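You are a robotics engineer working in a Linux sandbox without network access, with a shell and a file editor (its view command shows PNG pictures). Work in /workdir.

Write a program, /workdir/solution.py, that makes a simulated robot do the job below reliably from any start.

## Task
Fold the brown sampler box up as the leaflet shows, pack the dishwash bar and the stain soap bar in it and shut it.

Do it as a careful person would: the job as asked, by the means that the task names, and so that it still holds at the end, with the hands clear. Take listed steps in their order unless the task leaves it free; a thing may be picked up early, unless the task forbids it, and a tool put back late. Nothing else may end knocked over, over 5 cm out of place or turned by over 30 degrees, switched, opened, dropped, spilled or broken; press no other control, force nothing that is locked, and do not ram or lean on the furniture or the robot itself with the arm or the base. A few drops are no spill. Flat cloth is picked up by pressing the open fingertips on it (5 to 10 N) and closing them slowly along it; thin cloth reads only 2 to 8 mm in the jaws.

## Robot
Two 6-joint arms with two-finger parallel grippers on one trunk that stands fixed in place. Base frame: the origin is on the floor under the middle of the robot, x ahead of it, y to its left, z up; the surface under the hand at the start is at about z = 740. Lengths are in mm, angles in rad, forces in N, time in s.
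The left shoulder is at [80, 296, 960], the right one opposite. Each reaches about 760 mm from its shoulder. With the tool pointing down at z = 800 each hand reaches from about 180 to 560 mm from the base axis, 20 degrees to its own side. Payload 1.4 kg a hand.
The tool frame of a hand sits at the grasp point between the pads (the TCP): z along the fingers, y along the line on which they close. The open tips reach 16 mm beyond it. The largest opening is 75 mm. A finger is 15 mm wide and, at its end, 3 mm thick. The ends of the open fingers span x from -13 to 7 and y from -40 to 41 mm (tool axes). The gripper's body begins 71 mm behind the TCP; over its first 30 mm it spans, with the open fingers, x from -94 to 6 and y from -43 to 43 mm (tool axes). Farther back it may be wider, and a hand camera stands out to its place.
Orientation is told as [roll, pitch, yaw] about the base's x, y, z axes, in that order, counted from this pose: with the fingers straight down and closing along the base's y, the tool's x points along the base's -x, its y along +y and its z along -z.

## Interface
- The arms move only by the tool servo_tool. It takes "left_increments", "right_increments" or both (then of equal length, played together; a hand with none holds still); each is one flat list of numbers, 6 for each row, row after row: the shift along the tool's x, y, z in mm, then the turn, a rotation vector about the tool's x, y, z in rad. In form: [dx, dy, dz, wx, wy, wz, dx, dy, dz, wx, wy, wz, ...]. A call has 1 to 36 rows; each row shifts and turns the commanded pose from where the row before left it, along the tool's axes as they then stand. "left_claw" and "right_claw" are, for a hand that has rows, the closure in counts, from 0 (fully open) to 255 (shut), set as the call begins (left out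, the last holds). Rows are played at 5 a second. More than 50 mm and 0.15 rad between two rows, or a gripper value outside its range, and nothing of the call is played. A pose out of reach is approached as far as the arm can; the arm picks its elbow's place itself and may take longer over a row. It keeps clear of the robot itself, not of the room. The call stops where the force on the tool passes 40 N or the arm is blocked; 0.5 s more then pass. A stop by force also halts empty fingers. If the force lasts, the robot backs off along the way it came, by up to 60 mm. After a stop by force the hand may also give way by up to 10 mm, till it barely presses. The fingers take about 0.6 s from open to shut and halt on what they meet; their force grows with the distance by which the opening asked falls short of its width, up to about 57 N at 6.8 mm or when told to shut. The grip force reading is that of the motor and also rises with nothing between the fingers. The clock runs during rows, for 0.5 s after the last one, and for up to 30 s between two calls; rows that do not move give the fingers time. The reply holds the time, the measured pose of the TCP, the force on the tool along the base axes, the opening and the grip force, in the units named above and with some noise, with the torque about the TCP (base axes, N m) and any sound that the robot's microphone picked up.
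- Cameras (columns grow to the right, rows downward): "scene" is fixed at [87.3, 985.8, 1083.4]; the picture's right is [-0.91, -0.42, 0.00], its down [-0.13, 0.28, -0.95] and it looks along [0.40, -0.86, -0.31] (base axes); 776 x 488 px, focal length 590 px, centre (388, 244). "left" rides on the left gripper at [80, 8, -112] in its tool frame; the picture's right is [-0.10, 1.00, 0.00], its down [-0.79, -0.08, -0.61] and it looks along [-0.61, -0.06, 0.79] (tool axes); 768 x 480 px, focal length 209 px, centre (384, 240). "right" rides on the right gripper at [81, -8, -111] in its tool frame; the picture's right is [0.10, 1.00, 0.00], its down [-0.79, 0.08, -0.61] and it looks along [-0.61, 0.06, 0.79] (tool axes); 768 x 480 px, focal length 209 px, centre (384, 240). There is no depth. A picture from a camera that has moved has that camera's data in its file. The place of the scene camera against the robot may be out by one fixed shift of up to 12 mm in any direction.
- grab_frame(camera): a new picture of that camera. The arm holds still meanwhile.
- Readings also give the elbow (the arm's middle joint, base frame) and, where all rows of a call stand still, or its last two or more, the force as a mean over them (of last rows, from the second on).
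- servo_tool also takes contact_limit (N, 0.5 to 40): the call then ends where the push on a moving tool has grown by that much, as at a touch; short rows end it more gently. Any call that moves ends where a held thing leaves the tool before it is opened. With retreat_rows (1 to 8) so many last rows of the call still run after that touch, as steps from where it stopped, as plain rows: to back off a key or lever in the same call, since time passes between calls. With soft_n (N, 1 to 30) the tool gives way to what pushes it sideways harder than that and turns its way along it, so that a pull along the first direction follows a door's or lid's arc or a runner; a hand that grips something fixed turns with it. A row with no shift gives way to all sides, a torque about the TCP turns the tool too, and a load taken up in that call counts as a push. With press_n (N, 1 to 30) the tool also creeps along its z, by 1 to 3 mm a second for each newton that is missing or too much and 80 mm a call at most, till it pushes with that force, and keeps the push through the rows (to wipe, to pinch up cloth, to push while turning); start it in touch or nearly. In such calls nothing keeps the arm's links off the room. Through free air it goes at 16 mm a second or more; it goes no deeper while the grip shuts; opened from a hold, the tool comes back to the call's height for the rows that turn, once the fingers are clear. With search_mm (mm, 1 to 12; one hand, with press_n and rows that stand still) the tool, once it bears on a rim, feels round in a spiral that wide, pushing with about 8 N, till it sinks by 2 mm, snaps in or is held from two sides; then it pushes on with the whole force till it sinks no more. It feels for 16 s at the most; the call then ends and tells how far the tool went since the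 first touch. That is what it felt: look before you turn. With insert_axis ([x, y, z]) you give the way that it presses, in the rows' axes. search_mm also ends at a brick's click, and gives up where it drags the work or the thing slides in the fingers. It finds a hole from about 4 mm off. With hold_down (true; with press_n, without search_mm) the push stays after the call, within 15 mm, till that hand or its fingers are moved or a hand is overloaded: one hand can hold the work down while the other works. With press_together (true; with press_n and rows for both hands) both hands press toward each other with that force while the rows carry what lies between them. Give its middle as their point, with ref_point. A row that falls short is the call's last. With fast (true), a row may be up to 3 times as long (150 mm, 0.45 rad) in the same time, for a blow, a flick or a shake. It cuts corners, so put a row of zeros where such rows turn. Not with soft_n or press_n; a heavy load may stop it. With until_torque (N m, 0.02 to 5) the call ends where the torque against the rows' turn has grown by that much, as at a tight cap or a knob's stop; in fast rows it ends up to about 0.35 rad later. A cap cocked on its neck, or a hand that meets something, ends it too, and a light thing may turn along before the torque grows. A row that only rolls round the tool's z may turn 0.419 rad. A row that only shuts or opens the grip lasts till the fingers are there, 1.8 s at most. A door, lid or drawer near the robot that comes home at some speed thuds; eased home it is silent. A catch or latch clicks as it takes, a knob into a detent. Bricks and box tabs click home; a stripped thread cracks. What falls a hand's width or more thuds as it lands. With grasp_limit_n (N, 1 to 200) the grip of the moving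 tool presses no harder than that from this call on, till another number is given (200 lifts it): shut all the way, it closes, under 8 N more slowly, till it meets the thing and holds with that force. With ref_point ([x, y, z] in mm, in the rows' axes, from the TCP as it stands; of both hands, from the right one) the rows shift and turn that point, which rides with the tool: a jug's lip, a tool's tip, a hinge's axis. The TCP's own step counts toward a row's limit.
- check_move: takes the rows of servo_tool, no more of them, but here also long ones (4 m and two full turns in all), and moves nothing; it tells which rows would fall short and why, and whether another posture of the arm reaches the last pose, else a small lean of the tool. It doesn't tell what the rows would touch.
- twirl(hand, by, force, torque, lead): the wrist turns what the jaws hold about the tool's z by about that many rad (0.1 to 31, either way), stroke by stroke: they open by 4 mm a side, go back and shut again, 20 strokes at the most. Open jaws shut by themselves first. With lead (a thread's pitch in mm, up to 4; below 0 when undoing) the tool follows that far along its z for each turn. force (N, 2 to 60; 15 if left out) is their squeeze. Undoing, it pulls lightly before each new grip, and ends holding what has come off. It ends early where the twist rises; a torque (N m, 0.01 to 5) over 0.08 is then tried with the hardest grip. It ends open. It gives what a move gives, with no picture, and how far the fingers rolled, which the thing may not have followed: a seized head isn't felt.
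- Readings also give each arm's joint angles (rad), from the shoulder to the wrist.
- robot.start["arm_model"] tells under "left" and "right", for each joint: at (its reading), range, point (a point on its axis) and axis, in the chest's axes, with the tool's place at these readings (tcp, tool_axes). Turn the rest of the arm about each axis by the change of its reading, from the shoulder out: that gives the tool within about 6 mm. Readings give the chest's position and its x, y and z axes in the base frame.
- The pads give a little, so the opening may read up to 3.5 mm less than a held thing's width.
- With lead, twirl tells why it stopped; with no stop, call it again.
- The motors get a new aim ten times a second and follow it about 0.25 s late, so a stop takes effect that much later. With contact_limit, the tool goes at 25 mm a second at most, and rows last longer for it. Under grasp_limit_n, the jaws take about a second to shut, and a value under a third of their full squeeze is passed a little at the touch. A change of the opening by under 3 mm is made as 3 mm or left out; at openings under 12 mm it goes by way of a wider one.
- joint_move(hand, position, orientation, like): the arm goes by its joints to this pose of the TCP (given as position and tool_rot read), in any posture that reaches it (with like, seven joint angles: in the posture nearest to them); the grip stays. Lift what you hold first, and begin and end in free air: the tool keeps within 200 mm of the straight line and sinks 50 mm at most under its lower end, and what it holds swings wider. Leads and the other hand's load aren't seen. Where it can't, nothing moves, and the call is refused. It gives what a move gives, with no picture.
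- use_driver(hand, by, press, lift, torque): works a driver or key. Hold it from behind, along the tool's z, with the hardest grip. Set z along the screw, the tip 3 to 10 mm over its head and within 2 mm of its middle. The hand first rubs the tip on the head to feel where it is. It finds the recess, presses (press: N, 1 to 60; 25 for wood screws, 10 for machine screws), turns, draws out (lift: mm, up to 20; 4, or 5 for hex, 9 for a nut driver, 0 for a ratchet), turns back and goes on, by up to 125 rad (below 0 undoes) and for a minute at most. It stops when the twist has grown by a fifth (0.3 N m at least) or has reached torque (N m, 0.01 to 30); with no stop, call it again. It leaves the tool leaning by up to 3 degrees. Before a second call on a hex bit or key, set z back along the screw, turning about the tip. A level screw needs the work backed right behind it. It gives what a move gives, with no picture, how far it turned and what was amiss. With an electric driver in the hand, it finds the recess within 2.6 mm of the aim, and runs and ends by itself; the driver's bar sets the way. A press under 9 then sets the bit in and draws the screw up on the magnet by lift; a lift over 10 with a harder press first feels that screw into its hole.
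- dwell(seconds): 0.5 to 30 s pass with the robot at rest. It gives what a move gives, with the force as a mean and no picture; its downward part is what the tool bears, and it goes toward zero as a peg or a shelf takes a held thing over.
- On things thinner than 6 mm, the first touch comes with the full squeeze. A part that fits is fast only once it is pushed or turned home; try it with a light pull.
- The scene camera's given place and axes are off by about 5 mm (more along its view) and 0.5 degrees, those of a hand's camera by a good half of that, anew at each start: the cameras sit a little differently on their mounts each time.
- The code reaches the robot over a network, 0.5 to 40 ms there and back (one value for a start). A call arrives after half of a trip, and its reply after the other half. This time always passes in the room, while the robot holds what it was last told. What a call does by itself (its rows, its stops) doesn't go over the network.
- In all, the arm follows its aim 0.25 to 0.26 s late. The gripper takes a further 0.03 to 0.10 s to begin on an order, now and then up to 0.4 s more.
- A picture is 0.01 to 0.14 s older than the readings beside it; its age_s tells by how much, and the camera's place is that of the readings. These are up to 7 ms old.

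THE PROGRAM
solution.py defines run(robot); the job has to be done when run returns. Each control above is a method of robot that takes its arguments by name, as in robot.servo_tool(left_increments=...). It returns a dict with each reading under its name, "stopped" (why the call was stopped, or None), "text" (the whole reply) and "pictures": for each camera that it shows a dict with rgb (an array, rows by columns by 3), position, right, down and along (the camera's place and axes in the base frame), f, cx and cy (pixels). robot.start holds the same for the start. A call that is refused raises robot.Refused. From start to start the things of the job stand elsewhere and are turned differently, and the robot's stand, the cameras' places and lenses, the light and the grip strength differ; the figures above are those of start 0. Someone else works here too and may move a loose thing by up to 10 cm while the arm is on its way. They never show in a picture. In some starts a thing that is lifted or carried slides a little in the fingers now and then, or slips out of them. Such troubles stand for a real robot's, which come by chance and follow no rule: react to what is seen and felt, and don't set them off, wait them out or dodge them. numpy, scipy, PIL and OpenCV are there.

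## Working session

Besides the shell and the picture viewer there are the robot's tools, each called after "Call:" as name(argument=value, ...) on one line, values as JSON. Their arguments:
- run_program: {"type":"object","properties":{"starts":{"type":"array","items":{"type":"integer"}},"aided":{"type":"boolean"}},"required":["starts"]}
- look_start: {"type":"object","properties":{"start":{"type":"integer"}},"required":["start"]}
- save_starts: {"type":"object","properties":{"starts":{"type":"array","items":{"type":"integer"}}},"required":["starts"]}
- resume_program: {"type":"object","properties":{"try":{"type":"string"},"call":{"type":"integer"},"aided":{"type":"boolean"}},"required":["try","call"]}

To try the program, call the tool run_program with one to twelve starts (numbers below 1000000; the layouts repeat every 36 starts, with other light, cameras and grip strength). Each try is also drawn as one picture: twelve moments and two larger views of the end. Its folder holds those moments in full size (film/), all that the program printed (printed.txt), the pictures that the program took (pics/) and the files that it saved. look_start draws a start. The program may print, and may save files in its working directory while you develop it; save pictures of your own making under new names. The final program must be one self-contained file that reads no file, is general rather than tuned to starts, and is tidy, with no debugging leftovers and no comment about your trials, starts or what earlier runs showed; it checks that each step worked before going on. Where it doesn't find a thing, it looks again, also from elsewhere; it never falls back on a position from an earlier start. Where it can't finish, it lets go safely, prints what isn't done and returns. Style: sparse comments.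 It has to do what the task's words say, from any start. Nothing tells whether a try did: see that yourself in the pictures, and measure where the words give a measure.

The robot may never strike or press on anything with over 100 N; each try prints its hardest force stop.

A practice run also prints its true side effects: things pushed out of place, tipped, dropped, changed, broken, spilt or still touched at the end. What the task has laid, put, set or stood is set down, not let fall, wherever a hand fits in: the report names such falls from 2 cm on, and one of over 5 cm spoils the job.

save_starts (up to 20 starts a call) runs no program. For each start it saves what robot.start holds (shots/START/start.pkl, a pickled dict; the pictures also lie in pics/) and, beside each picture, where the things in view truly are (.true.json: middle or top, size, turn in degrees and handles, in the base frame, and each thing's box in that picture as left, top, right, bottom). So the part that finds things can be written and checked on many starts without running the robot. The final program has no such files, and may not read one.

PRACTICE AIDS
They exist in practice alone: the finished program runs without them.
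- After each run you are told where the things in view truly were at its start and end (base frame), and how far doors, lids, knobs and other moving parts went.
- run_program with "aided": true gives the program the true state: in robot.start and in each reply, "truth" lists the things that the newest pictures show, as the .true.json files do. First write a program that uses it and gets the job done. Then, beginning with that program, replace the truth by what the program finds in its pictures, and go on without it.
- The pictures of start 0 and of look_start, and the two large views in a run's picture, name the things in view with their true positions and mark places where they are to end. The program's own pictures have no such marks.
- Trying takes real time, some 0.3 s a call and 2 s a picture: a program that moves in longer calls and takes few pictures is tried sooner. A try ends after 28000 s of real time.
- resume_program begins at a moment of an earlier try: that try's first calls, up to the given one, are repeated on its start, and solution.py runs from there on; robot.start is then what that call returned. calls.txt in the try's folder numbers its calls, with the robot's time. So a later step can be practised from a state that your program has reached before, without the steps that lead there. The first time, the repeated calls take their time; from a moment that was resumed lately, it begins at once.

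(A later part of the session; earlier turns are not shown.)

```bash
cd /workdir; cat dev/model.py; cat dev/rob.py
```

```text
import numpy as np, cv2
from scipy.spatial.transform import Rotation as Rot
HALF=1.5
def mirror(p): return [(-u,v) for u,v in p][::-1]
def flip(p): return [(u,-v) for u,v in p][::-1]
def sym(p): return p+mirror(p)
EAR=[(90,78.2),(143.7,78.2),(143.7,118),(134.5,138.5),(90,138.5)]
WING=[(82,143.5),(86,144),(92,146.2),(103,152.3),(115.5,165.3),(124.5,180),(133.3,202),(133.3,268.5),(82,288)]
SIDE=[(86.5,-78.2),(145,-78.2),(145,78.2),(86.5,78.2)]
PANELS={
 'base':(None,None,None,sym([(86.5,-81.5),(86.5,81.5)])),
 'sideR':('base',(86.5,0),(0,-1),SIDE),
 'sideL':('base',(-86.5,0),(0,1),mirror(SIDE)),
 'bearR':('sideR',(0,78.2),(1,0),EAR),
 'bearL':('sideL',(0,78.2),(1,0),mirror(EAR)),
 'fearR':('sideR',(0,-78.2),(-1,0),flip(EAR)),
 'fearL':('sideL',(0,-78.2),(-1,0),flip(mirror(EAR))),
 'front':('base',(0,-81.5),(-1,0),sym([(88,-139.7),(88,-81.5)])),
 'top':('front',(0,-139.7),(-1,0),sym([(85,-146.4),(85,-139.7)])),
 'inner':('top',(0,-146.4),(-1,0),sym([(30,-203.5),(32,-207),(63,-207),(65,-203.5),(82,-203.5),(85,-146.4)])),
 'back':('base',(0,81.5),(1,0),sym([(88,81.5),(88,139.5)])),
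 'lid':('back',(0,139.5),(1,0),sym([(82,139.5),(82,292.6)])),
 'wingR':('lid',(82,0),(0,-1),WING),
 'wingL':('lid',(-82,0),(0,1),mirror(WING)),
 'flap':('lid',(0,292.6),(1,0),sym([(79.5,292.6),(66.7,342.8)])),
}
NAMES=list(PANELS)
def frames(ang):
    F={}
    for n,(par,piv,ax,_) in PANELS.items():
        if par is None: F[n]=np.eye(4); continue
        T=np.eye(4); T[:3,:3]=Rot.from_rotvec(np.r_[ax,0]*np.radians(ang.get(n,0.))).as_matrix()
        q=np.r_[piv,0]; T[:3,3]=q-T[:3,:3]@q
        F[n]=F[par]@T
    return F
def inside(poly,q):
    poly=np.asarray(poly,float); a=poly; b=np.roll(poly,-1,0)
    x=q[:,0,None]; y=q[:,1,None]
    c=((a[:,1]>y)!=(b[:,1]>y))&(x<(b[:,0]-a[:,0])*(y-a[:,1])/(b[:,1]-a[:,1]+1e-12)+a[:,0])
    return c.sum(1)%2==1
def outline(step=6):
    P=[];N=[]
    for n,(_,_,_,poly) in PANELS.items():
        poly=np.array(poly,float)
        for a,b in zip(poly,np.roll(poly,-1,0)):
            L=np.linalg.norm(b-a); k=max(1,int(L/step)); t=(b-a)/L
            if L<5: continue
            for s in (np.arange(k)+.5)/k: P.append(a+(b-a)*s); N.append([t[1],-t[0]])
    P=np.array(P);N=np.array(N)
    free=np.ones(len(P),bool)
    for n,(_,_,_,poly) in PANELS.items(): free&=~inside(poly,P+3*N)
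    return P[free],N[free]
def cardness(rgb):
    f=cv2.GaussianBlur(rgb.astype('f4'),(0,0),.7)
    return (f[...,0]-f[...,1])/(f.sum(2)+40)
def cam_of(p):
    R=np.array([p['right'],p['down'],p['along']],float).T
    U,_,Vt=np.linalg.svd(R); T=np.eye(4); T[:3,:3]=U@Vt; T[:3,3]=p['position']; return T
def proj(p,Q): return Q[:,:2]/Q[:,2:]*p['f']+[p['cx']-.5,p['cy']-.5]
def samp(im,xy): 
    return cv2.remap(im,xy[...,0].astype('f4'),xy[...,1].astype('f4'),cv2.INTER_LINEAR,borderMode=cv2.BORDER_REPLICATE)
def se3(x):
    T=np.eye(4); T[:3,:3]=Rot.from_rotvec(x[3:]).as_matrix(); T[:3,3]=x[:3]; return T
def app(T,P): return P@T[:3,:3].T+T[:3,3]
def fit_flat(p,T,radii=(30,24,16,10,6,4,3,3)):
    """T: box->camera"""
    P,N=outline(); c=cardness(p['rgb']); H,W=c.shape
    lum=cv2.GaussianBlur(p['rgb'].astype('f4').mean(2),(0,0),.7)
    T0=T.copy(); x=np.zeros(6); sg=np.array([15,15,15,.08,.08,.08])
    for rad in radii:
        T=se3(x)@T0; eye=np.linalg.inv(T)[:3,3]
        z=np.where(((eye[:2]-P)*N).sum(1)>0,-HALF,HALF)
        P3=np.c_[P,z]; Q=app(T,P3); ok=Q[:,2]>30
        a=proj(p,Q); t=proj(p,app(T,P3+np.c_[-N[:,1],N[:,0],0*z]))-a; t/=np.linalg.norm(t,axis=1)[:,None]
        n=np.c_[t[:,1],-t[:,0]]; n*=np.sign(((proj(p,app(T,P3+np.c_[N,0*z]))-a)*n).sum(1))[:,None]
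        ok&=(a[:,0]>3)&(a[:,0]<W-4)&(a[:,1]>3)&(a[:,1]<H-4)
        s=np.arange(-rad-2,rad+2.1,.5)
        xy=a[:,None]+s[None,:,None]*n[:,None]
        v=sum(samp(c,xy+k*t[:,None]) for k in (-2,0,2))/3; l=samp(lum,xy)
        g=v[:,:-4]-v[:,4:]; g[np.minimum(l[:,4:],999)<45]=0; sc=s[2:-2]
        k=np.clip(np.argmax(g*np.exp(-.5*(sc/(1.5*rad))**2),1),1,len(sc)-2); i=np.arange(len(k))
        d=sc[k]+.25*np.clip((g[i,k-1]-g[i,k+1])/(g[i,k-1]-2*g[i,k]+g[i,k+1]-1e-9),-2,2)
        ok&=g[i,k]>.025
        tg=(a+d[:,None]*n)[ok]; no=n[ok]; Pk=P3[ok]
        for it in range(4):
            f=lambda x:((proj(p,app(se3(x)@T0,Pk))-tg)*no).sum(1)
            r=f(x); J=np.array([(f(x+e*1e-3)-r)/1e-3 for e in np.diag(sg)]).T
            w=1/(1+(r/(rad/4))**2)/(rad/3)**2
            x=x-sg*np.linalg.solve(J.T@(J*w[:,None])+np.eye(6),J.T@(w*r)+x/sg)
    return se3(x)@T0,int((abs(r)<1).sum()),float(np.median(abs(r)))
def box_truth(things):
    th={t['name']:t for t in things}; b=th['brown sampler box']; y=np.radians(b['yaw'])
    T=se3(np.r_[b['centre'][:2],741.5,0,0,y]); return T
import pickle, numpy as np
from model import *
np.set_printoptions(precision=1,suppress=True,linewidth=200)
R0=np.diag([-1.,1.,-1.])
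H=('left','right')
def pose(p,R):
    T=np.eye(4); T[:3,:3]=R; T[:3,3]=p; return T
def rpy(r,p,y): return Rot.from_euler('xyz',[r,p,y]).as_matrix()@R0
def read(r,h): return pose(r[h+'_position'],rpy(*r[h+'_tool_rot']))
def rv(R): return Rot.from_matrix(R).as_rotvec()
def diff(A,B): return np.r_[A[:3,3]-B[:3,3],rv(A[:3,:3]@B[:3,:3].T)]
J6=[0,1,3,4,5,6]
class Chain:
    def __init__(s,start,h):
        m=start['arm_model'][h]; C=pose(start['chest position'],np.array(start['chest axes']).T)
        s.at=np.array(m['at'])[J6]; s.rng=np.array(m['range'])[J6]
        s.pt=app(C,np.array(m['point'])[J6]); s.ax=np.array(m['axis'])[J6]@C[:3,:3].T; s.ax/=np.linalg.norm(s.ax,axis=1)[:,None]
        s.T0=C@pose(m['tcp'],Rot.from_matrix(np.array(m['tool_axes']).T).as_matrix())
        s.K=[np.cross(np.eye(3),a) for a in s.ax]
    def fk(s,q,full=False):
        R=np.eye(3); t=np.zeros(3); P=[];A=[]
        for i in range(6):
            P.append(R@s.pt[i]+t); A.append(R@s.ax[i]); d=q[i]-s.at[i]
            Ri=np.eye(3)+np.sin(d)*s.K[i]+(1-np.cos(d))*s.K[i]@s.K[i]
            t=t+R@(s.pt[i]-Ri@s.pt[i]); R=R@Ri
        T=pose(t,R)@s.T0
        if not full: return T
        P=np.array(P);A=np.array(A)
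        return T,np.r_[np.cross(A,T[:3,3]-P).T,A.T],P
    def ik(s,T,q,limit=True,n=40):
        q=np.array(q,float); W=np.array([1,1,1,200,200,200.])
        for _ in range(n):
            F,J,_=s.fk(q,True); e=diff(T,F)*W; J=J*W[:,None]
            if np.linalg.norm(e)<.02: break
            dq=np.linalg.solve(J.T@J+25*np.eye(6),J.T@e); q=q+dq/max(1,abs(dq).max()/.4)
            if limit: q=np.clip(q,s.rng[:,0],s.rng[:,1])
        return q,np.linalg.norm(e)
def interp(A,B,step,turn=.12,n=0):
    w=rv(A[:3,:3].T@B[:3,:3]); d=B[:3,3]-A[:3,3]
    n=n or int(max(1,np.ceil(np.linalg.norm(d)/step),np.ceil(np.linalg.norm(w)/turn)))
    return [pose(A[:3,3]+d*k/n,A[:3,:3]@Rot.from_rotvec(w*k/n).as_matrix()) for k in range(1,n+1)]
def rows(A,path):
    out=[]
    for B in path:
        out+=list(A[:3,:3].T@(B[:3,3]-A[:3,3]))+list(rv(A[:3,:3].T@B[:3,:3])); A=B
    return [float(x) for x in out]
class Rob:
    def __init__(s,robot):
        s.robot=robot; s.r=robot.start; s.log=[('start',None,robot.start)]
        s.cmd={h:read(s.r,h) for h in H}
    def q(s,h): return np.array(s.r[h+'_joint angles'])[J6]
    def play(s,paths,claws={},**kw):
        n=max(map(len,paths.values())); paths={h:p+[p[-1]]*(n-len(p)) for h,p in paths.items()}
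        for k in range(0,n,36):
            a={h+'_increments':rows(s.cmd[h],p[k:k+36]) for h,p in paths.items()}
            a.update({h+'_claw':c for h,c in claws.items()})
            s.r=s.robot.servo_tool(**a,**kw)
            for h,p in paths.items(): s.cmd[h]=p[k:k+36][-1]
            s.log.append(('move',dict(s.cmd),s.r))
            if s.r['stopped']:
                print('STOP',s.r['stopped'][:85])
                for h in H: s.cmd[h]=read(s.r,h)
                break
            if 'short by' in s.r['text']:
                print('SHORT',[l for l in s.r['text'].split('\n') if 'short by' in l])
                for h in paths: s.cmd[h]=read(s.r,h)
        return s.r
    def go(s,h,T,claw=None,step=35,hold=0,**kw):
        p=interp(s.cmd[h],T,step)
        return s.play({h:p+[T]*hold},{} if claw is None else {h:claw},**kw)
    def pic(s,c):
        r=s.robot.grab_frame(camera=c); s.log.append(('pic',c,r)); return r['pictures'][c]
    def save(s): pickle.dump(s.log,open('log.pkl','wb'))
def aim(z,x):
    z=np.array(z,float); z/=np.linalg.norm(z); x=np.array(x,float); x=x-z*(x@z); x/=np.linalg.norm(x); return np.c_[x,np.cross(z,x),z]
def things(r):
    t=r['truth']; return {k['name'].replace('brown sampler box','').strip():k for k in (t['things'] if isinstance(t,dict) else t)}
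LAST={}
def angs(r):
    th=things(r); b=th.get('',{})
    return f"{b.get('centre')} {b.get('yaw')} t{b.get('tilt')} "+' '.join(f"{''.join(w[:2] for w in n.split())}={t['now']:.0f}" for n,t in th.items() if 'now' in t and abs(t['now']-LAST.get(n,0))>1.5 and not LAST.update({n:t['now']}))
class Cal(Rob):
    def __init__(s,robot,par,st0=None):
        super().__init__(robot); s.ch={h:Chain(st0 or robot.start,h) for h in H}; s.par=par
    def base(s,h):
        x=s.par[h]; c=s.ch[h].pt[0]
        return pose(c,np.eye(3))@se3(x[12:18]*[4,4,4,.01,.01,.01])@pose(-c,np.eye(3))
    def true(s,h): return s.base(h)@s.ch[h].fk(s.q(h)+s.par[h][:6]*.03)
    def tocmd(s,h,T):
        ch=s.ch[h]; o=s.par[h][:6]*.03
        q,e=ch.ik(np.linalg.inv(s.base(h))@T,s.q(h)+o,n=100)
        if e>1: print('unreachable',h,T[:3,3],round(e,1),q)
        return ch.fk(q-o)
    def to(s,h,Ts,claw=None,step=35,hold=0,**kw):
        if not isinstance(Ts,list): Ts=[Ts]
        p=[];A=s.cmd[h]
        for T in Ts: T=s.tocmd(h,T); p+=interp(A,T,step); A=T
        return s.play({h:p+[A]*hold},{} if claw is None else {h:claw},**kw)
TIP=np.array([1,0,16.])
def at(p,R,tip=TIP): return pose(np.array(p,float)-R@tip,R)
def quiet():
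    import sys; sys.stdout=open('out.txt','w',buffering=1)
```

```bash
cd /workdir; cat dev/ctl.py; cat dev/ops.py; cat dev/ops2.py
```

```text
from rob import *
KP=np.array([280,280,280,17,15,15.])
U,V,Z=np.eye(3)
def rot(ax,deg): return Rot.from_rotvec(np.radians(deg)*np.array(ax,float)).as_matrix()
def tip(side=0,w=0): return np.array([0,side*w/2,16.])
class Ctl(Cal):
    def __init__(s,robot,par,st0=None,resume=None):
        super().__init__(robot,par,st0)
        if resume:
            for k,c,r in pickle.load(open(f'/workdir/runs/{resume}/log.pkl','rb')):
                if k=='move' and r['time_s']<=robot.start['time_s']+.01: s.cmd=dict(c)
        s.goal={h:s.true(h) for h in H}; s.off={h:np.zeros(6) for h in H}
    def ik(s,h,T,q):
        o=s.par[h][:6]*.03; q,e=s.ch[h].ik(np.linalg.inv(s.base(h))@T,q+o,n=60)
        if e>1 and s.r['time_s']!=getattr(s,'ut',0): print('unreachable',h,T[:3,3],round(e,1),q); s.ut=s.r['time_s']
        return q-o
    def qc(s,h): return s.ch[h].ik(s.cmd[h],s.q(h))[0]
    def lag(s,h): return s.qc(h)-s.q(h)
    def lean(s,h,q,F,p=TIP):
        T,J,_=s.ch[h].fk(q,True); F=np.array(F,float)
        return J.T@np.r_[F,np.cross(T[:3,:3]@p,F)]/1000/KP
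    def force(s,h,p=TIP):
        T,J,_=s.ch[h].fk(s.q(h),True); w=np.linalg.solve(J.T,s.lag(h)*KP*1000)
        return np.r_[w[:3],(w[3:]-np.cross(T[:3,:3]@p,w[:3]))/1000]
    def plan(s,h,Ts,F=None,p=TIP,off=None,step=30,turn=.12,hold=0,n=0):
        if not isinstance(Ts,list): Ts=[Ts]
        path=[];A=s.goal[h]
        for T in Ts: path+=interp(A,T,step,turn,n); A=T
        q=s.q(h); qs=[]
        for T in path: q=s.ik(h,T,q); qs.append(q)
        o1=(np.zeros(6) if off is None else off)+(0 if F is None else s.lean(h,q,F,p))
        o0=s.qc(h)-s.ik(h,s.goal[h],s.q(h)); ch=s.ch[h]; out=[]; C=s.cmd[h]
            T=ch.fk(np.clip(q+o0+(o1-o0)*(k+1)/len(qs),ch.rng[:,0]+.003,ch.rng[:,1]-.003)); out+=interp(C,T,45,.14); C=T
        s.goal[h]=A; s.off[h]=o1
        return out+[C]*hold
    def mv(s,h,Ts,claw=None,grip=None,**k):
        r=s.play({h:s.plan(h,Ts,**k)},{} if claw is None else {h:claw},**({} if grip is None else {'grasp_limit_n':grip}))
        if r['stopped']:
            for g in H: s.goal[g]=s.true(g)
        return r
    def err(s,h,p=TIP): return app(s.goal[h],p)-app(s.true(h),p)
    def settle(s,h,n=2,tol=.8):
        for _ in range(n):
            if np.linalg.norm(s.err(h))<tol and np.linalg.norm(diff(s.goal[h],s.true(h))[3:])<.008: break
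            s.mv(h,s.goal[h],off=s.lag(h))
    def here(s,h): s.goal[h]=s.true(h)
    def box(s):
        th=things(s.r)['']; return se3(np.r_[th['centre'][:2],738,0,0,np.radians(th['yaw']+.2)])
    def rep(s,tag,h):
        B=s.box(); print(f"{tag:8s} {h[0]} t{s.r['time_s']:.0f} tip",app(np.linalg.inv(B)@s.true(h),TIP),np.round(s.r[h+'_force']).astype(int),f"w{s.r[h+'_gripper_width']} g{s.r[h+'_grip_force']:.0f}",angs(s.r),s.r.get('sound') or '')
    def mark(s,tag): print('MARK',tag,s.r['time_s'])
from ctl import *
def up(T,d): return pose(T[:3,3]+[0,0,d],T[:3,:3])
def press(R,h,T,N,claw=255):
    R.mv(h,[up(T,70),up(T,8)],claw=claw); R.settle(h,1); R.mv(h,up(T,-2),step=5); R.here(h); R.mv(h,R.goal[h],F=[0,0,-N],n=2)
def leave(R,h,d=90):
    R.here(h); R.mv(h,[R.goal[h],up(R.goal[h],d)])
def drag(R,h,p,d,turn=0):
    T=R.box()@at(p,rpy(0,0,-.3)); press(R,h,T,6)
    T=pose(T[:3,3]+d,rot(Z,turn)@T[:3,:3]); R.mv(h,T,F=[0,0,-6],step=12); R.mv(h,T,off=R.lag(h),n=2); leave(R,h)
def wrap(main,resume=None):
    def run(robot):
        quiet()
        R=Ctl(robot,pickle.load(open('/workdir/dev/par13.pkl','rb')),pickle.load(open('/workdir/shots/13/start.pkl','rb')),resume)
        try: main(R)
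        finally: R.save()
    return run
def counts(w): return int(round(255*(1-w/75)))
def pinch(R,h,name,hinge,out,x,L,deg=34,N=19,F=13,Hh=2,bias=30):
    B=R.box(); ax=np.cross(out,Z); M0=aim(-Z,x); s=-np.sign(M0[:,1]@out); t0=-2.3; O=B[:3,:3]@out
    an=lambda:things(R.r)[name]['now']
    u0=69-L*np.cos(np.radians(an()))
    P=lambda u,z,d,w:B@at(hinge-out*u+Z*z,rot(ax,d)@M0,tip(s,w))
    R.mv(h,[P(u0,55,t0,75),P(u0,11+L*np.sin(np.radians(an())),t0,75)],claw=0); R.settle(h)
    R.mv(h,P(u0,1,t0,75),step=6); R.here(h)
    R.mv(h,R.goal[h],F=-Z*N,p=tip(s,bias),n=2)
    R.mv(h,R.goal[h],off=R.off[h],hold=4,claw=255,grip=F)
    def rep():
        w=R.r[h+'_gripper_width']; L=np.linalg.inv(R.box())@R.true(h); a=app(L,tip(s,w))
        return f" | r{np.degrees(np.arcsin(L[:3,2]@out)):.0f} a{an():.0f} w{w:.0f} g{R.r[h+'_grip_force']:.0f} f{R.r[h+'_force'][2]:.0f},{R.r[h+'_force']@O:.0f} in{(a-hinge)@out:.0f}"
    txt=rep(); w=R.r[h+'_gripper_width']; G=R.true(h); c=app(G,tip(s,w+6)); A=B[:3,:3]@ax; R.here(h)
    Q=lambda d:pose(c,np.eye(3))@pose([0,0,0],rot(A,d))@pose(-c,np.eye(3))@G
    R.mv(h,Q(8),F=-Z*N-O*Hh,p=tip(s,w),n=2)
    R.mv(h,[Q(d) for d in np.linspace(8,deg,5)[1:]],F=-Z*N-O*Hh*2,p=tip(s,w),turn=.14); txt+=rep()
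    R.mv(h,up(Q(deg*.6),4),F=-Z*1); R.mv(h,up(Q(deg*.5),10),claw=0,n=2); R.mv(h,P(u0,60,0,75)); print(name,txt,f'set {an():.1f}',R.box()[:2,3]-B[:2,3])
    return an()
def push(R,h,hinge,out,M,name,L=58.5,last=146,under=10,N=13):
    B=R.box(); ax=np.cross(out,Z); s=np.sign(M[:,1]@out); a0=things(R.r)[name]['now']; O=B[:3,:3]@out; p0=tip(s,75)+[7,0,0]
    def P(d,dl=0,dz=0):
        t=np.radians(d); c=np.interp(d,[a0,60,90],[min(18,L*np.sin(np.radians(a0))-2),17,16]); k=np.interp(d,[60,100],[under,0])
        p=out*(L*np.cos(t)+1.5*np.sin(t)-c*np.tan(np.radians(k)))+Z*(L*np.sin(t)-c) if d<=90 else rot(ax,d)@(out*(L-16)-Z*1.5)
        return B@at(hinge+1.5*Z+p-out*dl+Z*dz,rot(ax,-k)@M,p0)
    R.mv(h,[P(a0,-10,55),P(a0,-10,2)],claw=0); R.settle(h)
    R.mv(h,P(a0),F=-O*6,p=p0,n=3); R.rep('touch',h)
    for ds,f in (([(a0+50)/2,50],(6,0)),([65,85],(6,0)),([105,125],(6,4))):
        R.mv(h,[P(d) for d in ds],n=2,F=-O*f[0]-Z*f[1],p=p0); R.rep(f'push{ds[-1]}',h)
    R.mv(h,P(last),n=3,F=-O*3-Z*8,p=p0); R.rep('last',h)
    return lambda:(R.mv(h,[P(d) for d in (130,110,90)]+[P(90,-18),P(90,-18,45)]),R.rep('off',h))
def hold(R,h,sv,v,N=22,u=0):
    press(R,h,R.box()@at([u,v,3],rot(U,-35*sv)@aim(-Z,sv*V),TIP+[6,0,0]),N); R.rep('hold',h)
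def ear(R,h,su,sv,tilt=22,w=12):
    B=R.box(); M=rot(U,-tilt*sv)@aim(-Z,sv*V); s=-np.sign(M[:,1]@U*su); hg=np.array([su*86.5,sv*78.2,0]); zt=26
    pts=np.array([[x,s*(37.5+y),16-d] for d,xs,t in ((0,(7,-8),3),(35,(7,-32),11)) for x in xs for y in (0,t)])@M.T
    p0=tip(s,75); rel=pts-M@p0
    def P(e,gap=0,dz=0,r=44):
        t=np.radians(e); d=sv*V*np.cos(t)-su*U*np.sin(t); n=su*U*np.cos(t)+sv*V*np.sin(t)
        k=rel@n; wt=np.exp(-(k-k.min())/2); c=wt@rel/wt.sum()
        return B@at(hg+d*(r-c@d)+n*(1.5+gap-k.min())+Z*(zt+dz),M,p0)
    R.mv(h,[P(-10,12,60),P(-10,12)],claw=0); R.settle(h,1)
    for es in ((0,20,40),(60,80,100),(120,140)):
        R.mv(h,[P(e,-4) for e in es],n=2); R.rep(f'ear{es[-1]}',h)
    C=B@at(hg-sv*V*33-su*U*3+Z*zt,M,tip())
    R.mv(h,C,claw=counts(w),grip=200,n=4,hold=1); R.rep('squeeze',h)
    R.mv(h,[P(140),P(115),P(90,8),P(90,8,60)],claw=0,n=2); R.rep('off',h)
from ctl import *
from ops import up,press,leave,drag,wrap,counts
LONG=dict(sideR='right side',sideL='left side',bearR='right back ear',bearL='left back ear',fearR='right front ear',fearL='left front ear',front='front wall',top='wall top',inner='inner wall',back='back wall',lid='lid',wingR='right lid wing',wingL='left lid wing',flap='lid flap')
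rad=np.radians
def ang(R,n): return things(R.r)[LONG[n]]['now']
def about(c,A,d): return pose(c,np.eye(3))@pose([0,0,0],rot(A,d))@pose(-np.array(c),np.eye(3))
class Flap:
    def __init__(s,name,hinge,out,L): s.name=name; s.hinge=np.array([*hinge,0.]); s.out=np.array(out,float); s.L=L; s.ax=np.cross(s.out,Z)
    def tool(s,B,sg,x,z,d,w,outer=True,lean=0):
        """pose with a finger's tip x outside the hinge, z over the table, rolled by d"""
        M=rot(s.out,lean)@aim(-Z,sg*s.ax); side=np.sign(M[:,1]@s.out)*(1 if outer else -1)
        return B@at(s.hinge+s.out*x+Z*z,rot(s.ax,d)@M,tip(side,w))
FL=dict(sideR=Flap('sideR',(86.5,10),U,58.5),sideL=Flap('sideL',(-86.5,10),-U,58.5),inner=Flap('inner',(0,-146.4),-V,57),flap=Flap('flap',(0,292.6),V,50),wingR=Flap('wingR',(82,232),U,51.3),wingL=Flap('wingL',(-82,232),-U,51.3))
def pinch(R,h,f,sg,deg=34,N=19,F=13,Hh=2,bias=30):
    B=R.box(); O=B[:3,:3]@f.out; a0=ang(R,f.name); t0=-2.3; u0=69-f.L*np.cos(rad(a0))
    P=lambda z,d=t0:f.tool(B,sg,-u0,z,d,75,False); s=-np.sign(P(0)[:3,1]@O)
    R.mv(h,[P(55),P(11+f.L*np.sin(rad(a0)))],claw=0); R.settle(h)
    R.mv(h,P(1),step=6); R.here(h)
    R.mv(h,R.goal[h],F=-Z*N,p=tip(s,bias),n=2)
    R.mv(h,R.goal[h],off=R.off[h],hold=4,claw=255,grip=F)
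    w=R.r[h+'_gripper_width']; G=R.true(h); c=app(G,tip(s,w+6)); A=B[:3,:3]@f.ax; R.here(h)
    Q=lambda d:about(c,A,d)@G
    R.mv(h,Q(8),F=-Z*N-O*Hh,p=tip(s,w),n=2)
    R.mv(h,[Q(d) for d in np.linspace(8,deg,5)[1:]],F=-Z*N-O*Hh*2,p=tip(s,w),turn=.14); a=ang(R,f.name)
    R.mv(h,up(Q(deg*.6),4),F=-Z*1); R.mv(h,up(Q(deg*.5),10),claw=0,n=2); R.mv(h,P(45,0))
    print(f'pinch {f.name} {a0:.0f}>{a:.0f} set {ang(R,f.name):.1f}',R.box()[:2,3]-B[:2,3])
    return ang(R,f.name)
def grab(R,h,f,sg,k=15,mode=0,z0=2.5,lean=0):
    B=R.box(); s=rad(ang(R,f.name)); e=f.L*np.array([np.cos(s),np.sin(s)])+[0,1.5]; K=rad(k); z0=max(z0,e[1]-30)
    w=min(75,(e[1]-z0)/(np.tan(K)+np.tan(s))/np.cos(K)+24); x0=e[0]-(e[1]-z0)*np.tan(K)
    P=lambda x,z,w:f.tool(B,sg,x,z,-k,w,lean=lean)
    R.mv(h,[P(e[0]+7,e[1]+30,w),P(e[0]+7,z0+6,w)],claw=counts(w),grip=200); R.settle(h)
    R.mv(h,[P(e[0]+5,z0,w),P(x0-2,z0,w)],n=2); R.settle(h,1); R.rep('under',h)
    r=max(20,f.L-(e[1]-z0)/np.cos(K)-4); a=np.pi/2-K; end=r*np.array([np.cos(a),np.sin(a)])
    if mode==0:
        R.mv(h,P(x0-2,z0,w*.5),claw=255,n=2,hold=2); R.rep('bite',h)
    if mode==2:
        R.mv(h,R.goal[h],claw=255,off=R.off[h],hold=2); R.rep('bite',h)
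    R.mv(h,P(*end,3),n=5,claw=255,hold=1); R.rep('risen',h)
    return B,r
def bend(R,h,f,sg,B,r,a):
    T=R.goal[h]; a0=90+np.degrees(np.arcsin(T[:3,2]@B[:3,:3]@f.out))
    R.mv(h,[f.tool(B,sg,r*np.cos(rad(t)),1.5+r*np.sin(rad(t)),t-90,0) for t in np.linspace(a0,a,int(abs(a-a0)/7)+2)[1:]]); R.rep('bent',h)
def mock(**k):
    from mock import Sim
    global REAL; REAL=False
    S=Sim(**k); R=Ctl(S,{h:np.zeros(18) for h in H})
    def box():
        B=S.body('base'); return pose([*B[:2,3],740],rot(Z,np.degrees(np.arctan2(B[1,0],B[0,0]))))
    R.box=box; return S,R

def _one(a):
    import io,contextlib
    o=io.StringIO()
    with contextlib.redirect_stdout(o): r=_fn(*a)
    return str(r)+('!' if 'STOP' in o.getvalue() else '')+('u' if 'unreach' in o.getvalue() or 'SHORT' in o.getvalue() else '')
def monte(fn,cases,seeds=4):
    import multiprocessing as mp
    global _fn; _fn=fn
    with mp.Pool(2) as p:
        res=p.map(_one,[(sd,*c) for c in cases for sd in range(1,seeds+1)],1)
    for i,c in enumerate(cases): print(c,' | '.join(res[i*seeds:(i+1)*seeds]))
def frame(x,y,yaw): return pose([x,y,738 if REAL else 740],rot(Z,yaw))
REAL=True
def carry(R,h,B0,B1,dz=3):
    L=np.linalg.inv(B0)@R.goal[h]; R.mv(h,[up(R.goal[h],dz),up(B1@L,dz),B1@L],step=20); return B1
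def release(R,h,w=40):
    R.mv(h,R.goal[h],claw=counts(w),n=2); T=R.goal[h]; R.mv(h,pose(T[:3,3]-T[:3,2]*50,T[:3,:3]))
def hold(R,h,sv,v,N=20,u=0,tilt=35,w=75):
    T=R.box()@at([u,v,3],rot(U,-tilt*sv)@aim(-Z,sv*V),np.array([7,0,16.]))
    R.mv(h,[up(T,90),up(T,8)],claw=counts(w),grip=200); R.settle(h,1); R.mv(h,up(T,-2),step=5); R.here(h); R.mv(h,R.goal[h],F=[0,0,-N],n=2); R.rep('hold',h)
def ear(R,h,su,sv,tilt=38,r=47,w=56,last=155,lead=5,e1=105,z0=12,z1=34):
    M=rot(U,-tilt*sv)@aim(-Z,sv*V); s=np.sign(M[:,1]@U*su); n_=('bear' if sv>0 else 'fear')+'LR'[su>0]
    def P(f,e,w,z,gap=-lead,r=r):
        rel=np.array([[x,f*y,-k] for k,xs,t in ((0,(7,-8),3),(30,(7,-32),11.5)) for x in xs for y in (0,t)])@M.T
        t=rad(e); d=sv*V*np.cos(t)-su*U*np.sin(t); n=su*U*np.cos(t)+sv*V*np.sin(t)
        k=rel@n; wt=np.exp(-(k-k.min())/3); c=wt@rel/wt.sum()
        return B@at(hg+d*(r-c@d)+n*(1.5+gap-k.min())+Z*z,M,tip(f,w))
    hg=np.array([su*87.5,sv*78.2,0])
    B=R.box(); e0=ang(R,n_)
    if e0<40:
        R.mv(h,[P(s,e0,w,80,12,30),P(s,e0,w,z0,12,30)],claw=counts(w),grip=200); R.settle(h,1)
        es=np.linspace(e0+15,e1,7); R.mv(h,[P(s,e,w,z) for e,z in zip(es,np.linspace(z0,z1,7))],n=1); R.rep('ear1',h)
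        R.mv(h,[P(s,75,w,z1),P(s,50,w,z1,6),P(s,50,w,80,6)],n=2); R.rep('off',h)
        B=R.box(); e0=ang(R,n_)
    R.mv(h,[P(-s,e0,w,80,10),P(-s,e0,w,z0,10)],claw=counts(w),grip=200); R.settle(h,1)
    R.mv(h,[P(-s,e,w,z) for e,z in zip(np.linspace(e0+10,last,7),np.linspace(z0,z1-4,7))],n=1); R.rep('ear2',h)
    C=B@at(hg-sv*V*34-su*U*1.5+Z*(z1-4),M,tip())
    R.mv(h,[C],claw=255,grip=25,n=3,hold=2); R.rep('squeeze',h); a=ang(R,n_)
    R.mv(h,[P(-s,e,w,z1,g) for e,g in ((140,0),(115,0),(90,6))]+[P(-s,90,w,80,6)],claw=counts(w),n=2); R.rep('off',h)
    return f'{a:.0f}>{ang(R,n_):.0f}'
def clamp(R,h,su,sv,v=48,z=30,tilt=35):
    a=rad(ang(R,'side'+'LR'[su>0])); B=R.box()
    T=B@at([su*(86.5+40*np.cos(a)),sv*v,z],rot(U,-tilt*sv)@aim(-Z,sv*V),tip())
    R.mv(h,[up(T,65),up(T,0)],claw=counts(40),grip=200); R.settle(h,1); R.mv(h,T,off=R.off[h],claw=255,hold=2); R.rep('clamp',h); return B
def unclamp(R,h):
    R.here(h); R.mv(h,R.goal[h],claw=counts(40),n=2); R.mv(h,up(R.goal[h],75))
def curl(phi,psi,c,off=1.5):
    a=rad([phi,phi+psi/2,phi+psi]); p=np.array([58.2,6.7,c])
    return np.array([0,-81.5-p@np.cos(a)-off*np.sin(a[2]),1.5+p@np.sin(a)-off*np.cos(a[2])])
def shot(R):
    if not REAL: R.robot.snap()
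LIM=np.array([.022,.028,.024,.18,.16,.05])
def firm(R,h,Ts,**k):
    for T in Ts:
        lag=R.lag(h); R.mv(h,T,off=lag/max(1,(abs(lag)/LIM).max()),**k)
def rollover(R,h,t0=58,r=50,c=40,lead=3,zs=18,u=-20,mid=(95,115,135,155)):
    M=aim(-Z,-U); s=-np.sign(M[:,1]@V)
    P=lambda v,z,t,w:B@at([u,v-81.5,z],rot(U,t)@M,tip(s,w))
    arc=lambda a,r,d=1.5:(-r*np.cos(rad(a))-d*np.sin(rad(a)),1.5+r*np.sin(rad(a))-d*np.cos(rad(a)))
    for k in range(2):
        B=R.box(); phi=ang(R,'front')
        e=curl(phi,ang(R,'top')+ang(R,'inner'),61); v0=min(e[1]+81.5,-60*np.cos(rad(phi)))-10
        if phi>18: break
        R.mv(h,[P(v0,80,35,0),P(v0,14,35,0)],claw=255,grip=200); R.settle(h,1)
        firm(R,h,[[P(-62,14,35,0),P(*arc(25,60),35,0)],[P(*arc(a,60),35,0) for a in (40,55,68)]],n=2); R.rep('lift',h)
        R.mv(h,[P(*arc(45,66),35,0),P(v0,50,35,0)]); R.rep('lifted',h)
    v,z=arc(phi,50,9); z=max(z,5)
    R.mv(h,[P(v0-8,70,45,75),P(v0-8,z,45,75)],claw=0,grip=200); R.settle(h,1); shot(R)
    W=[P(*arc(a,rr),t,75) for a,rr,t in zip(np.linspace(phi+8,90+lead,6),np.linspace(46,r,6),np.linspace(48,t0,6))]
    firm(R,h,[[P(v,z,45,75)]+W[:2],W[2:4],W[4:],W[-1]],n=1); R.rep('upright',h); shot(R)
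    for psi in mid:
        b=rad(180-psi)/2; w=2*c*np.sin(b)+7*np.cos(b)
        firm(R,h,[P(-1.5,min(r,61-c*(psi-40)/100),np.degrees(b),w)],claw=counts(w),n=3); R.rep(f'v{psi}',h); shot(R)
    R.mv(h,P(-1.5,zs,0,9),claw=255,n=3,hold=2); R.rep('squeeze',h); shot(R)
    R.here(h); R.mv(h,R.goal[h],claw=counts(40),n=2); R.mv(h,up(R.goal[h],70)); R.rep('off',h); shot(R)
    return ' '.join(f'{ang(R,n):.0f}' for n in ('front','top','inner'))
def bear(R,h,F):
    R.here(h); R.mv(h,R.goal[h],F=R.box()[:3,:3]@np.array(F,float),n=2); R.rep('bear',h)
```

```bash
cd /workdir; cat dev/mock.py; cat dev/try_mock.py; cat dev/last.sh; cat /tmp/t1.py
```

```text
"""Offline stand-in for the robot and the box, to design motions."""
import sys; sys.path.insert(0,'/workdir/dev')
import mujoco as mj, pickle, numpy as np, cv2
from scipy.spatial import ConvexHull
from rob import Chain,pose,rpy,R0,H,read,se3,app,Rot,PANELS,sym,mirror,flip
START=pickle.load(open('/workdir/shots/13/start.pkl','rb'))
LONG=dict(sideR='right side',sideL='left side',bearR='right back ear',bearL='left back ear',fearR='right front ear',fearL='left front ear',front='front wall',top='wall top',inner='inner wall',back='back wall',lid='lid',wingR='right lid wing',wingL='left lid wing',flap='lid flap')
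LEN=dict(side=156,bear=54,fear=54,fron=173,top=170,inne=170,back=173,lid=164,wing=144,flap=159)
POLY={n:p[3] for n,p in PANELS.items()}
EAR=[(90,78.2),(142.8,78.2),(142.8,118),(134.5,138.5),(90,138.5)]
SIDE=[(86.5,-78.2),(143,-78.2),(143,78.2),(86.5,78.2)]
POLY.update(bearR=EAR,bearL=mirror(EAR),fearR=flip(EAR),fearL=flip(mirror(EAR)),inner=sym([(82,-202.5),(84.5,-146.4)]),sideR=[(86.5,-78.2),(145,-78.2),(145,78.2),(86.5,78.2)],flap=sym([(79.5,292.6),(66.7,342.8)]))
KP=np.array([280,280,280,17,15,15.]); KD=np.array([14,14,12,.9,.7,.6]); FR=np.array([.8,1.1,.9,.17,.14,.12])
def s_(a,k=1): return ' '.join(f'{x*k:.6g}' for x in np.ravel(a))
def rod(a,b,r):
    a=np.array(a,float); b=np.array(b,float); d=(b-a)/np.linalg.norm(b-a); e=np.cross(d,[.3,.5,.8]); e/=np.linalg.norm(e); f=np.cross(d,e)
    return [c+r*(np.cos(t)*e+np.sin(t)*f) for c in (a,b) for t in np.arange(10)*np.pi/5]
def blk(x,y,z): return [(a,b,c) for a in x for b in y for c in z]
class Sim:
    class Refused(Exception): pass
    def __init__(s,box=(400,100,0),sets={},bars=((325,-253,169),(450,-267,138)),seed=None,edge=215,mu=.7,k=.55,muc=.45,arms=None):
        rg=np.random.default_rng(seed or 0); nz=0 if seed is None else 1; s.rg=rg; s.nz=nz
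        s.ch={h:Chain(START,h) for h in H}; s.mesh=[]; A=[]
        def G(V,name,col,ex=''):
            V=np.array(V,float); s.mesh.append((V,ConvexHull(V),col,name)); A.append(f'<mesh name="{name}" vertex="{s_(V,1e-3)}"/>')
            return f'<geom name="{name}" type="mesh" mesh="{name}" {ex}/>'
        mu*=1+nz*rg.uniform(-.12,.12); k*=1+nz*rg.uniform(-.15,.15); W=''; act=''; eq=''
        s.mesh.append((np.array(blk((edge,900),(-600,900),(720,740)),float),ConvexHull(blk((edge,900),(-600,900),(720,740))),(150,180,165),None))
        W+=f'<geom name="table" type="box" pos="{(edge+1200)/2e3} 0 .69" size="{(1200-edge)/2e3} 1.5 .05" friction=".45" conaffinity="15" contype="0"/>'
        W+='<body name="plat">'+G(blk((-200,140),(-420,420),(820,850)),'platform',(70,70,80),'contype="0" conaffinity="4"')+'</body>'
        for ih,h in enumerate(H):
            c=s.ch[h]; ct=f'contype="{1+ih}" conaffinity="{2-ih+4}" friction="{mu}" density="500"'; col=((90,90,130),(130,90,90))[ih]
            off=nz*rg.normal(0,1,3)*[1.2,1.2,.8]; prev=-off; x=''
            for i in range(6):
                x+=f'<body name="{h}{i}" pos="{s_(c.pt[i]-prev,1e-3)}" gravcomp="1"><joint name="{h}{i}" axis="{s_(c.ax[i])}" armature="{.05 if i<3 else .004}" damping="{KD[i]}" frictionloss="{FR[i]*(1+nz*rg.uniform(-.25,.25))}" solreffriction=".004 1" solimpfriction=".999 .9999 .001"/>'
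                x+=G(rod([0,0,0],c.pt[i+1]-c.pt[i],(30,32,27,28,27)[i]),f'{h}_link{i}',col,ct if i>1 else 'contype="0" conaffinity="0" density="500"') if i<5 else '<inertial pos="0 0 0" mass=".05" diaginertia="1e-5 1e-5 1e-5"/>'
                prev=c.pt[i]; act+=f'<position name="{h}{i}" joint="{h}{i}" kp="{KP[i]}"/>'
            Rt=c.T0[:3,:3]@Rot.from_rotvec(nz*rg.normal(0,.008,3)).as_matrix()
            x+=f'<body name="{h}" pos="{s_(c.T0[:3,3]-prev,1e-3)}" quat="{s_(np.roll(Rot.from_matrix(Rt).as_quat(),1))}" gravcomp="1">'
            for a in np.eye(3): x+=f'<joint type="slide" axis="{s_(a)}" stiffness="7000" damping="120"/>'
            x+=G(blk((-88,0),(-48,48),(-81,-62)),h+'_plate',col,ct)+G(rod([-45,0,-80],[-45,0,-175],29),h+'_motor',col,ct)+G(blk((-16,98),(-12,12),(-132,-108)),h+'_cam',col,ct)
            for g,sg in (('p',1),('m',-1)):
                x+=f'<body name="{h}{g}" gravcomp="1"><joint name="{h}{g}" type="slide" axis="0 {sg} 0" armature=".5" damping="20" range="0 .0376" solreflimit=".004 1"/>'
                for j,lv in enumerate((((16,-8,3),(-32,-46,16.5)),((-32,-46,16.5),(-52,-82,22)),((-52,-94,23),(-60,-94,23)))):
                    x+=G([(a,sg*b,z) for z,x0,t in lv for a in (x0,7) for b in (0.02,t)],f'{h}_{g}{j}',tuple(np.array(col)*.75),ct)
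                x+='</body>'; act+=f'<motor name="{h}{g}" joint="{h}{g}"/>'
            eq+=f'<joint joint1="{h}p" joint2="{h}m" solref=".004 1" solimp=".99 .999 .001"/>'
            W+=x+'</body>'*7
        def panel(n):
            par,piv,ax,_=PANELS[n]; x=f'<body name="{n}">'
            if par is None: x=f'<body name="base" pos="{box[0]/1e3} {box[1]/1e3} .7415" euler="0 0 {np.radians(box[2])}"><freejoint name="base"/>'
            else: x+=f'<joint name="{n}" pos="{s_([*piv,0],1e-3)}" axis="{s_([*ax,0])}" armature="3e-5" damping=".004" stiffness="{k*LEN[n[:4]]/156}" range="-3 3.05" solreflimit=".004 1"/>'
            x+=G([(u,v,z) for u,v in POLY[n] for z in (-1.5,1.5)],n,(205,165,120),f'density="200" contype="4" conaffinity="7" friction="{muc}"')
            return x+''.join(panel(m) for m in PANELS if PANELS[m][0]==n)+'</body>'
        W+=panel('base')
        for i,b in enumerate(bars):
            W+=f'<body name="bar{i}" pos="{b[0]/1e3} {b[1]/1e3} .749" euler="0 0 {np.radians(b[2])}"><freejoint/>'+G(blk((-44,44),(-26,26),(-9,9)),f'bar{i}',((60,160,70),(60,110,200))[i],'density="1100" contype="4" conaffinity="7" friction=".45"')+'</body>'
        s.m=m=mj.MjModel.from_xml_string(f'<mujoco><compiler angle="radian"/><option timestep=".002" integrator="implicitfast" cone="elliptic" impratio="20" iterations="40" tolerance="1e-6"/><default><geom solref=".005 1" solimp=".99 .998 .001"/></default><asset>{"".join(A)}</asset><worldbody>{W}</worldbody><equality>{eq}</equality><actuator>{act}</actuator><contact><exclude body1="front" body2="inner"/></contact></mujoco>')
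        s.d=d=mj.MjData(m); ad=lambda n:m.joint(n).qposadr[0]
        s.qa={h:[ad(f'{h}{i}') for i in range(6)] for h in H}; s.ga={h:ad(h+'p') for h in H}; s.ca={h:m.actuator(h+'0').id for h in H}
        s.ha=np.array([ad(n) for n in LONG]); s.set=np.radians([sets.get(n,0.) for n in LONG]); d.qpos[s.ha]=s.set; s.peak=s.set/.6+np.radians(15)*(s.set>0); s.hj=[m.joint(n).id for n in LONG]
        s.qc={h:s.ch[h].at.copy() for h in H}
        for h,T in (arms or {}).items(): s.qc[h]=s.ch[h].ik(T,s.qc[h],n=200)[0]
        for h in H: d.qpos[s.qa[h]]=s.qc[h]-s.ch[h].at; d.qpos[[ad(h+'p'),ad(h+'m')]]=.0375
        s.cmd={h:s.ch[h].fk(s.qc[h]) for h in H}; s.w={h:75. for h in H}; s.wt=dict(s.w); s.lim={h:57. for h in H}; s.gf={h:0 for h in H}
        s.locked=False; s.film=[]; s.hits={}; s.rec=None; s.t_rec=0; s.sound=None
        s.run(.2); s.start=s.reply(None); s.start.update({k:START[k] for k in ('arm_model','chest position','chest axes')})
    def q(s,h): return s.d.qpos[s.qa[h]]+s.ch[h].at
    def wrench(s,h):
        J=s.ch[h].fk(s.q(h),True)[1].copy(); J[:3]/=1000
        v=s.d.qvel[s.m.joint(h+'0').dofadr[0]+np.arange(6)]
        return -np.linalg.solve(J@J.T+1e-5*np.eye(6),J@(KP*(s.qc[h]-s.q(h))-KD*v))
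    def run(s,T,to=None):
        d=s.d; n=max(1,round(T/.02)); q0=dict(s.qc)
        for i in range(n):
            for h in H:
                if to and h in to: s.qc[h]=q0[h]+(to[h]-q0[h])*(i+1)/n
                d.ctrl[s.ca[h]:s.ca[h]+6]=s.qc[h]-s.ch[h].at
            for j in range(5):
                for h in H:
                    w=d.qpos[s.ga[h]]*2e3; sp=.5 if s.lim[h]>56 else .3
                    s.w[h]=np.clip(s.w[h]+np.clip((s.wt[h] or -7)-s.w[h],-sp,sp),w-s.lim[h]/8.4,w+6.8)
                    s.gf[h]=8.4*(w-s.w[h]); d.ctrl[s.ca[h]+6:s.ca[h]+8]=-s.gf[h]
                mj.mj_step(s.m,d,2)
                th=d.qpos[s.ha]; y=np.radians(7.5); K=.58
                up=K*(th-y); dn=K*(th+y); rng=y+abs(s.set)*(1/K-1)
                tgt=np.where(th>s.set+rng,np.where(s.set>=0,up,np.minimum(th-rng,np.maximum(up,0))),np.where(th<s.set-rng,np.where(s.set<=0,dn,np.maximum(th+rng,np.minimum(dn,0))),s.set))
                s.set=s.set+(tgt-s.set)*.1; s.m.qpos_spring[s.ha]=s.set
                if s.locked: s.m.qpos_spring[s.ha[6:9]]=np.pi/2
                elif abs(np.degrees(th[6])-90)<7 and np.degrees(th[6:9].sum())>265: s.locked=True; s.sound='click'; s.m.jnt_stiffness[s.hj[6:9]]=4
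            if i%3==0:
                f=np.zeros(6)
                for k in range(d.ncon):
                    a,b=sorted(s.m.geom(int(g)).name for g in d.contact.geom[k])
                    if '_' in a+b and a[:6]!=b[:6]:
                        mj.mj_contactForce(s.m,d,k,f); s.hits[a,b]=max(s.hits.get((a,b),0),f[0])
            if s.rec and d.time>=s.t_rec: s.snap(f'{d.time:.1f}'); s.t_rec=d.time+s.rec
    def touched(s,thr=.5):
        t=' '.join(f"{a.replace('left_','L').replace('right_','R')}/{b.replace('left_','L').replace('right_','R')}:{f:.0f}" for (a,b),f in s.hits.items() if f>thr); s.hits={}; return t
    def gap(s):
        g={h:[i for i in range(s.m.ngeom) if s.m.geom(i).name.startswith(h+'_')] for h in H}
        return min(mj.mj_geomDistance(s.m,s.d,a,b,.08,None) for a in g['left'] for b in g['right'])*1e3
    def body(s,n): b=s.d.body(n); return pose(b.xpos*1e3,b.xmat.reshape(3,3))
    def angles(s): return dict(zip(LONG,np.degrees(s.d.qpos[s.ha])))
    def reply(s,stop,text=''):
        r=dict(stopped=stop,text=text,time_s=s.d.time,pictures={},sound=s.sound); s.sound=None
        for h in H:
            T=s.ch[h].fk(s.q(h)); w=s.wrench(h)
            r.update({h+'_position':list(T[:3,3]),h+'_tool_rot':list(Rot.from_matrix(T[:3,:3]@R0).as_euler('xyz')),h+'_force':list(w[:3]),h+'_torque':list(w[3:]),h+'_gripper_width':round(s.d.qpos[s.ga[h]]*2e3,1),h+'_grip_force':max(0,s.gf[h]),h+'_joint angles':list(np.insert(s.q(h),2,0))})
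        B=s.body('base'); r['truth']=[dict(name='brown sampler box',centre=B[:3,3].round().tolist(),yaw=round(float(np.degrees(np.arctan2(B[1,0],B[0,0]))),1),tilt=round(np.degrees(np.arccos(min(1,B[2,2])))))]+[dict(name='brown sampler box '+LONG[n],now=a) for n,a in s.angles().items()]
        for i,n in enumerate(('dishwash bar','stain soap bar')):
            B=s.body(f'bar{i}'); r['truth'].append(dict(name=n,centre=B[:3,3].round().tolist(),yaw=round(float(np.degrees(np.arctan2(B[1,0],B[0,0]))),1),tilt=round(np.degrees(np.arccos(min(1,B[2,2]))))))
        return r
    def servo_tool(s,**k):
        rw={h:np.reshape(k[h+'_increments'],(-1,6)) for h in H if h+'_increments' in k}; stop=None; text=''
        for h in rw:
            assert len(rw[h])<=36 and np.linalg.norm(rw[h][:,:3],axis=1).max()<=50 and np.linalg.norm(rw[h][:,3:],axis=1).max()<=.15
            if h+'_claw' in k: s.wt[h]=75*(1-k[h+'_claw']/255)
            if 'grasp_limit_n' in k: s.lim[h]=min(57,k['grasp_limit_n'])
        for i in range(len(rw[h])):
            to={}
            for h in rw:
                s.cmd[h]=s.cmd[h]@se3(rw[h][i]); to[h],e=s.ch[h].ik(s.cmd[h],s.qc[h])
                if e>2: text=f'{h} short by {e:.0f} {to[h].round(2)}'
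            s.run(.2,to)
            if any(np.linalg.norm(s.wrench(h)[:3])>40 for h in rw):
                stop='force limit'
                for h in H: s.qc[h]=s.q(h); s.cmd[h]=s.ch[h].fk(s.qc[h])
            if stop or text: break
        s.run(.3); s.mingap=min(getattr(s,'mingap',99),s.gap())
        if text:
            for h in rw: s.cmd[h]=s.ch[h].fk(s.q(h))
        return s.reply(stop,text)
    def dwell(s,seconds): s.run(min(seconds,.5)); return s.reply(None)
    def grab_frame(s,camera): r=s.reply(None); r['pictures']={camera:None}; return r
    def snap(s,tag=''): s.film.append((tag,s.d.xpos.copy(),s.d.xmat.copy()))
    def draw(s,fr,az,el,c,span,n):
        tag,xp,xm=fr; a,e=np.radians([az,el]); f=-np.array([np.cos(a)*np.cos(e),np.sin(a)*np.cos(e),np.sin(e)]); r=np.array([-np.sin(a),np.cos(a),0]); M=np.array([r,np.cross(f,r),f])
        hh=int(n*.8); im=np.full((hh,n,3),245,'u1'); zb=np.full((hh,n),1e9); idb=np.zeros((hh,n),int); k=0
        for V,hull,col,name in s.mesh:
            R=np.eye(3); t=0
            if name: b=s.m.geom(name).bodyid[0]; R=xm[b].reshape(3,3); t=xp[b]*1e3
            P=(V@R.T+t-c)@M.T*(n/span)+[n/2,hh*.68,0]; N=hull.equations[:,:3]@R.T@M.T; k+=1
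            for tri,nn in zip(hull.simplices,N):
                if nn[2]>-1e-3: continue
                p=P[tri]; x0,y0=np.clip(p[:,:2].min(0).astype(int),0,[n,hh]); x1,y1=np.clip(p[:,:2].max(0).astype(int)+2,0,[n,hh])
                if x1<=x0 or y1<=y0: continue
                mk=np.zeros((y1-y0,x1-x0),'u1'); cv2.fillConvexPoly(mk,((p[:,:2]-[x0,y0])*16).astype('i4'),1,shift=4)
                Y,X=np.mgrid[y0:y1,x0:x1]; z=np.clip(p[0,2]-((X-p[0,0])*nn[0]+(Y-p[0,1])*nn[1])/nn[2],p[:,2].min(),p[:,2].max()); mk=(mk>0)&(z<zb[y0:y1,x0:x1])
                zb[y0:y1,x0:x1][mk]=z[mk]; idb[y0:y1,x0:x1][mk]=k; im[y0:y1,x0:x1][mk]=np.clip(np.array(col)*(.8+.4*(nn@[-.4,-.7,-.5])),0,255)
        ed=(idb!=np.roll(idb,1,0))|(idb!=np.roll(idb,1,1)); im[ed]=im[ed]*.55; cv2.putText(im,tag,(3,13),0,.45,(200,0,0),1); return im
    def sheet(s,views=((0,25),),c=None,span=420,n=300,cols=4,pick=None,path='/workdir/dev/v.png'):
        fs=s.film if pick is None else [s.film[int(i)] for i in np.linspace(0,len(s.film)-1,pick)]; b=s.m.body('base').id
        ims=[s.draw(f,az,el,f[1][b]*1e3+(0 if c is None else np.array(c)@f[2][b].reshape(3,3).T),span,n) for f in fs for az,el in views]
        ims+=[ims[0]*0]*(-len(ims)%cols); cv2.imwrite(path,np.vstack([np.hstack(ims[i:i+cols]) for i in range(0,len(ims),cols)])[...,::-1])
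import os; os.environ['OMP_NUM_THREADS']='1'
import sys,runpy; sys.path.insert(0,'/workdir/dev')
from ops2 import *
S,R=mock(box=(452,91,4),seed=1); S.rec=2
runpy.run_path('/workdir/solution.py')['main'](R); print(S.touched())
cat $(ls -d /workdir/runs/* | tail -1)/out.txt
import os; os.environ['OMP_NUM_THREADS']='1'
import sys,time; sys.path.insert(0,'/workdir/dev')
from ops2 import *
PK=dict(left=at([330,260,900],aim(-Z,V)),right=at([330,-150,900],aim(-Z,-V)))
S,R=mock(box=(370,50,0),sets=dict(sideR=86,sideL=86,bearR=97,bearL=97,fearR=97,fearL=97,top=30,inner=30),seed=1,arms=PK)
clamp(R,'left',-1,1); bear(R,'left',[0,-4,-20]); print(rollover(R,'right')); print(S.touched(),S.mingap); S.sheet(((0,0),),c=[0,-60,20],span=330)
```

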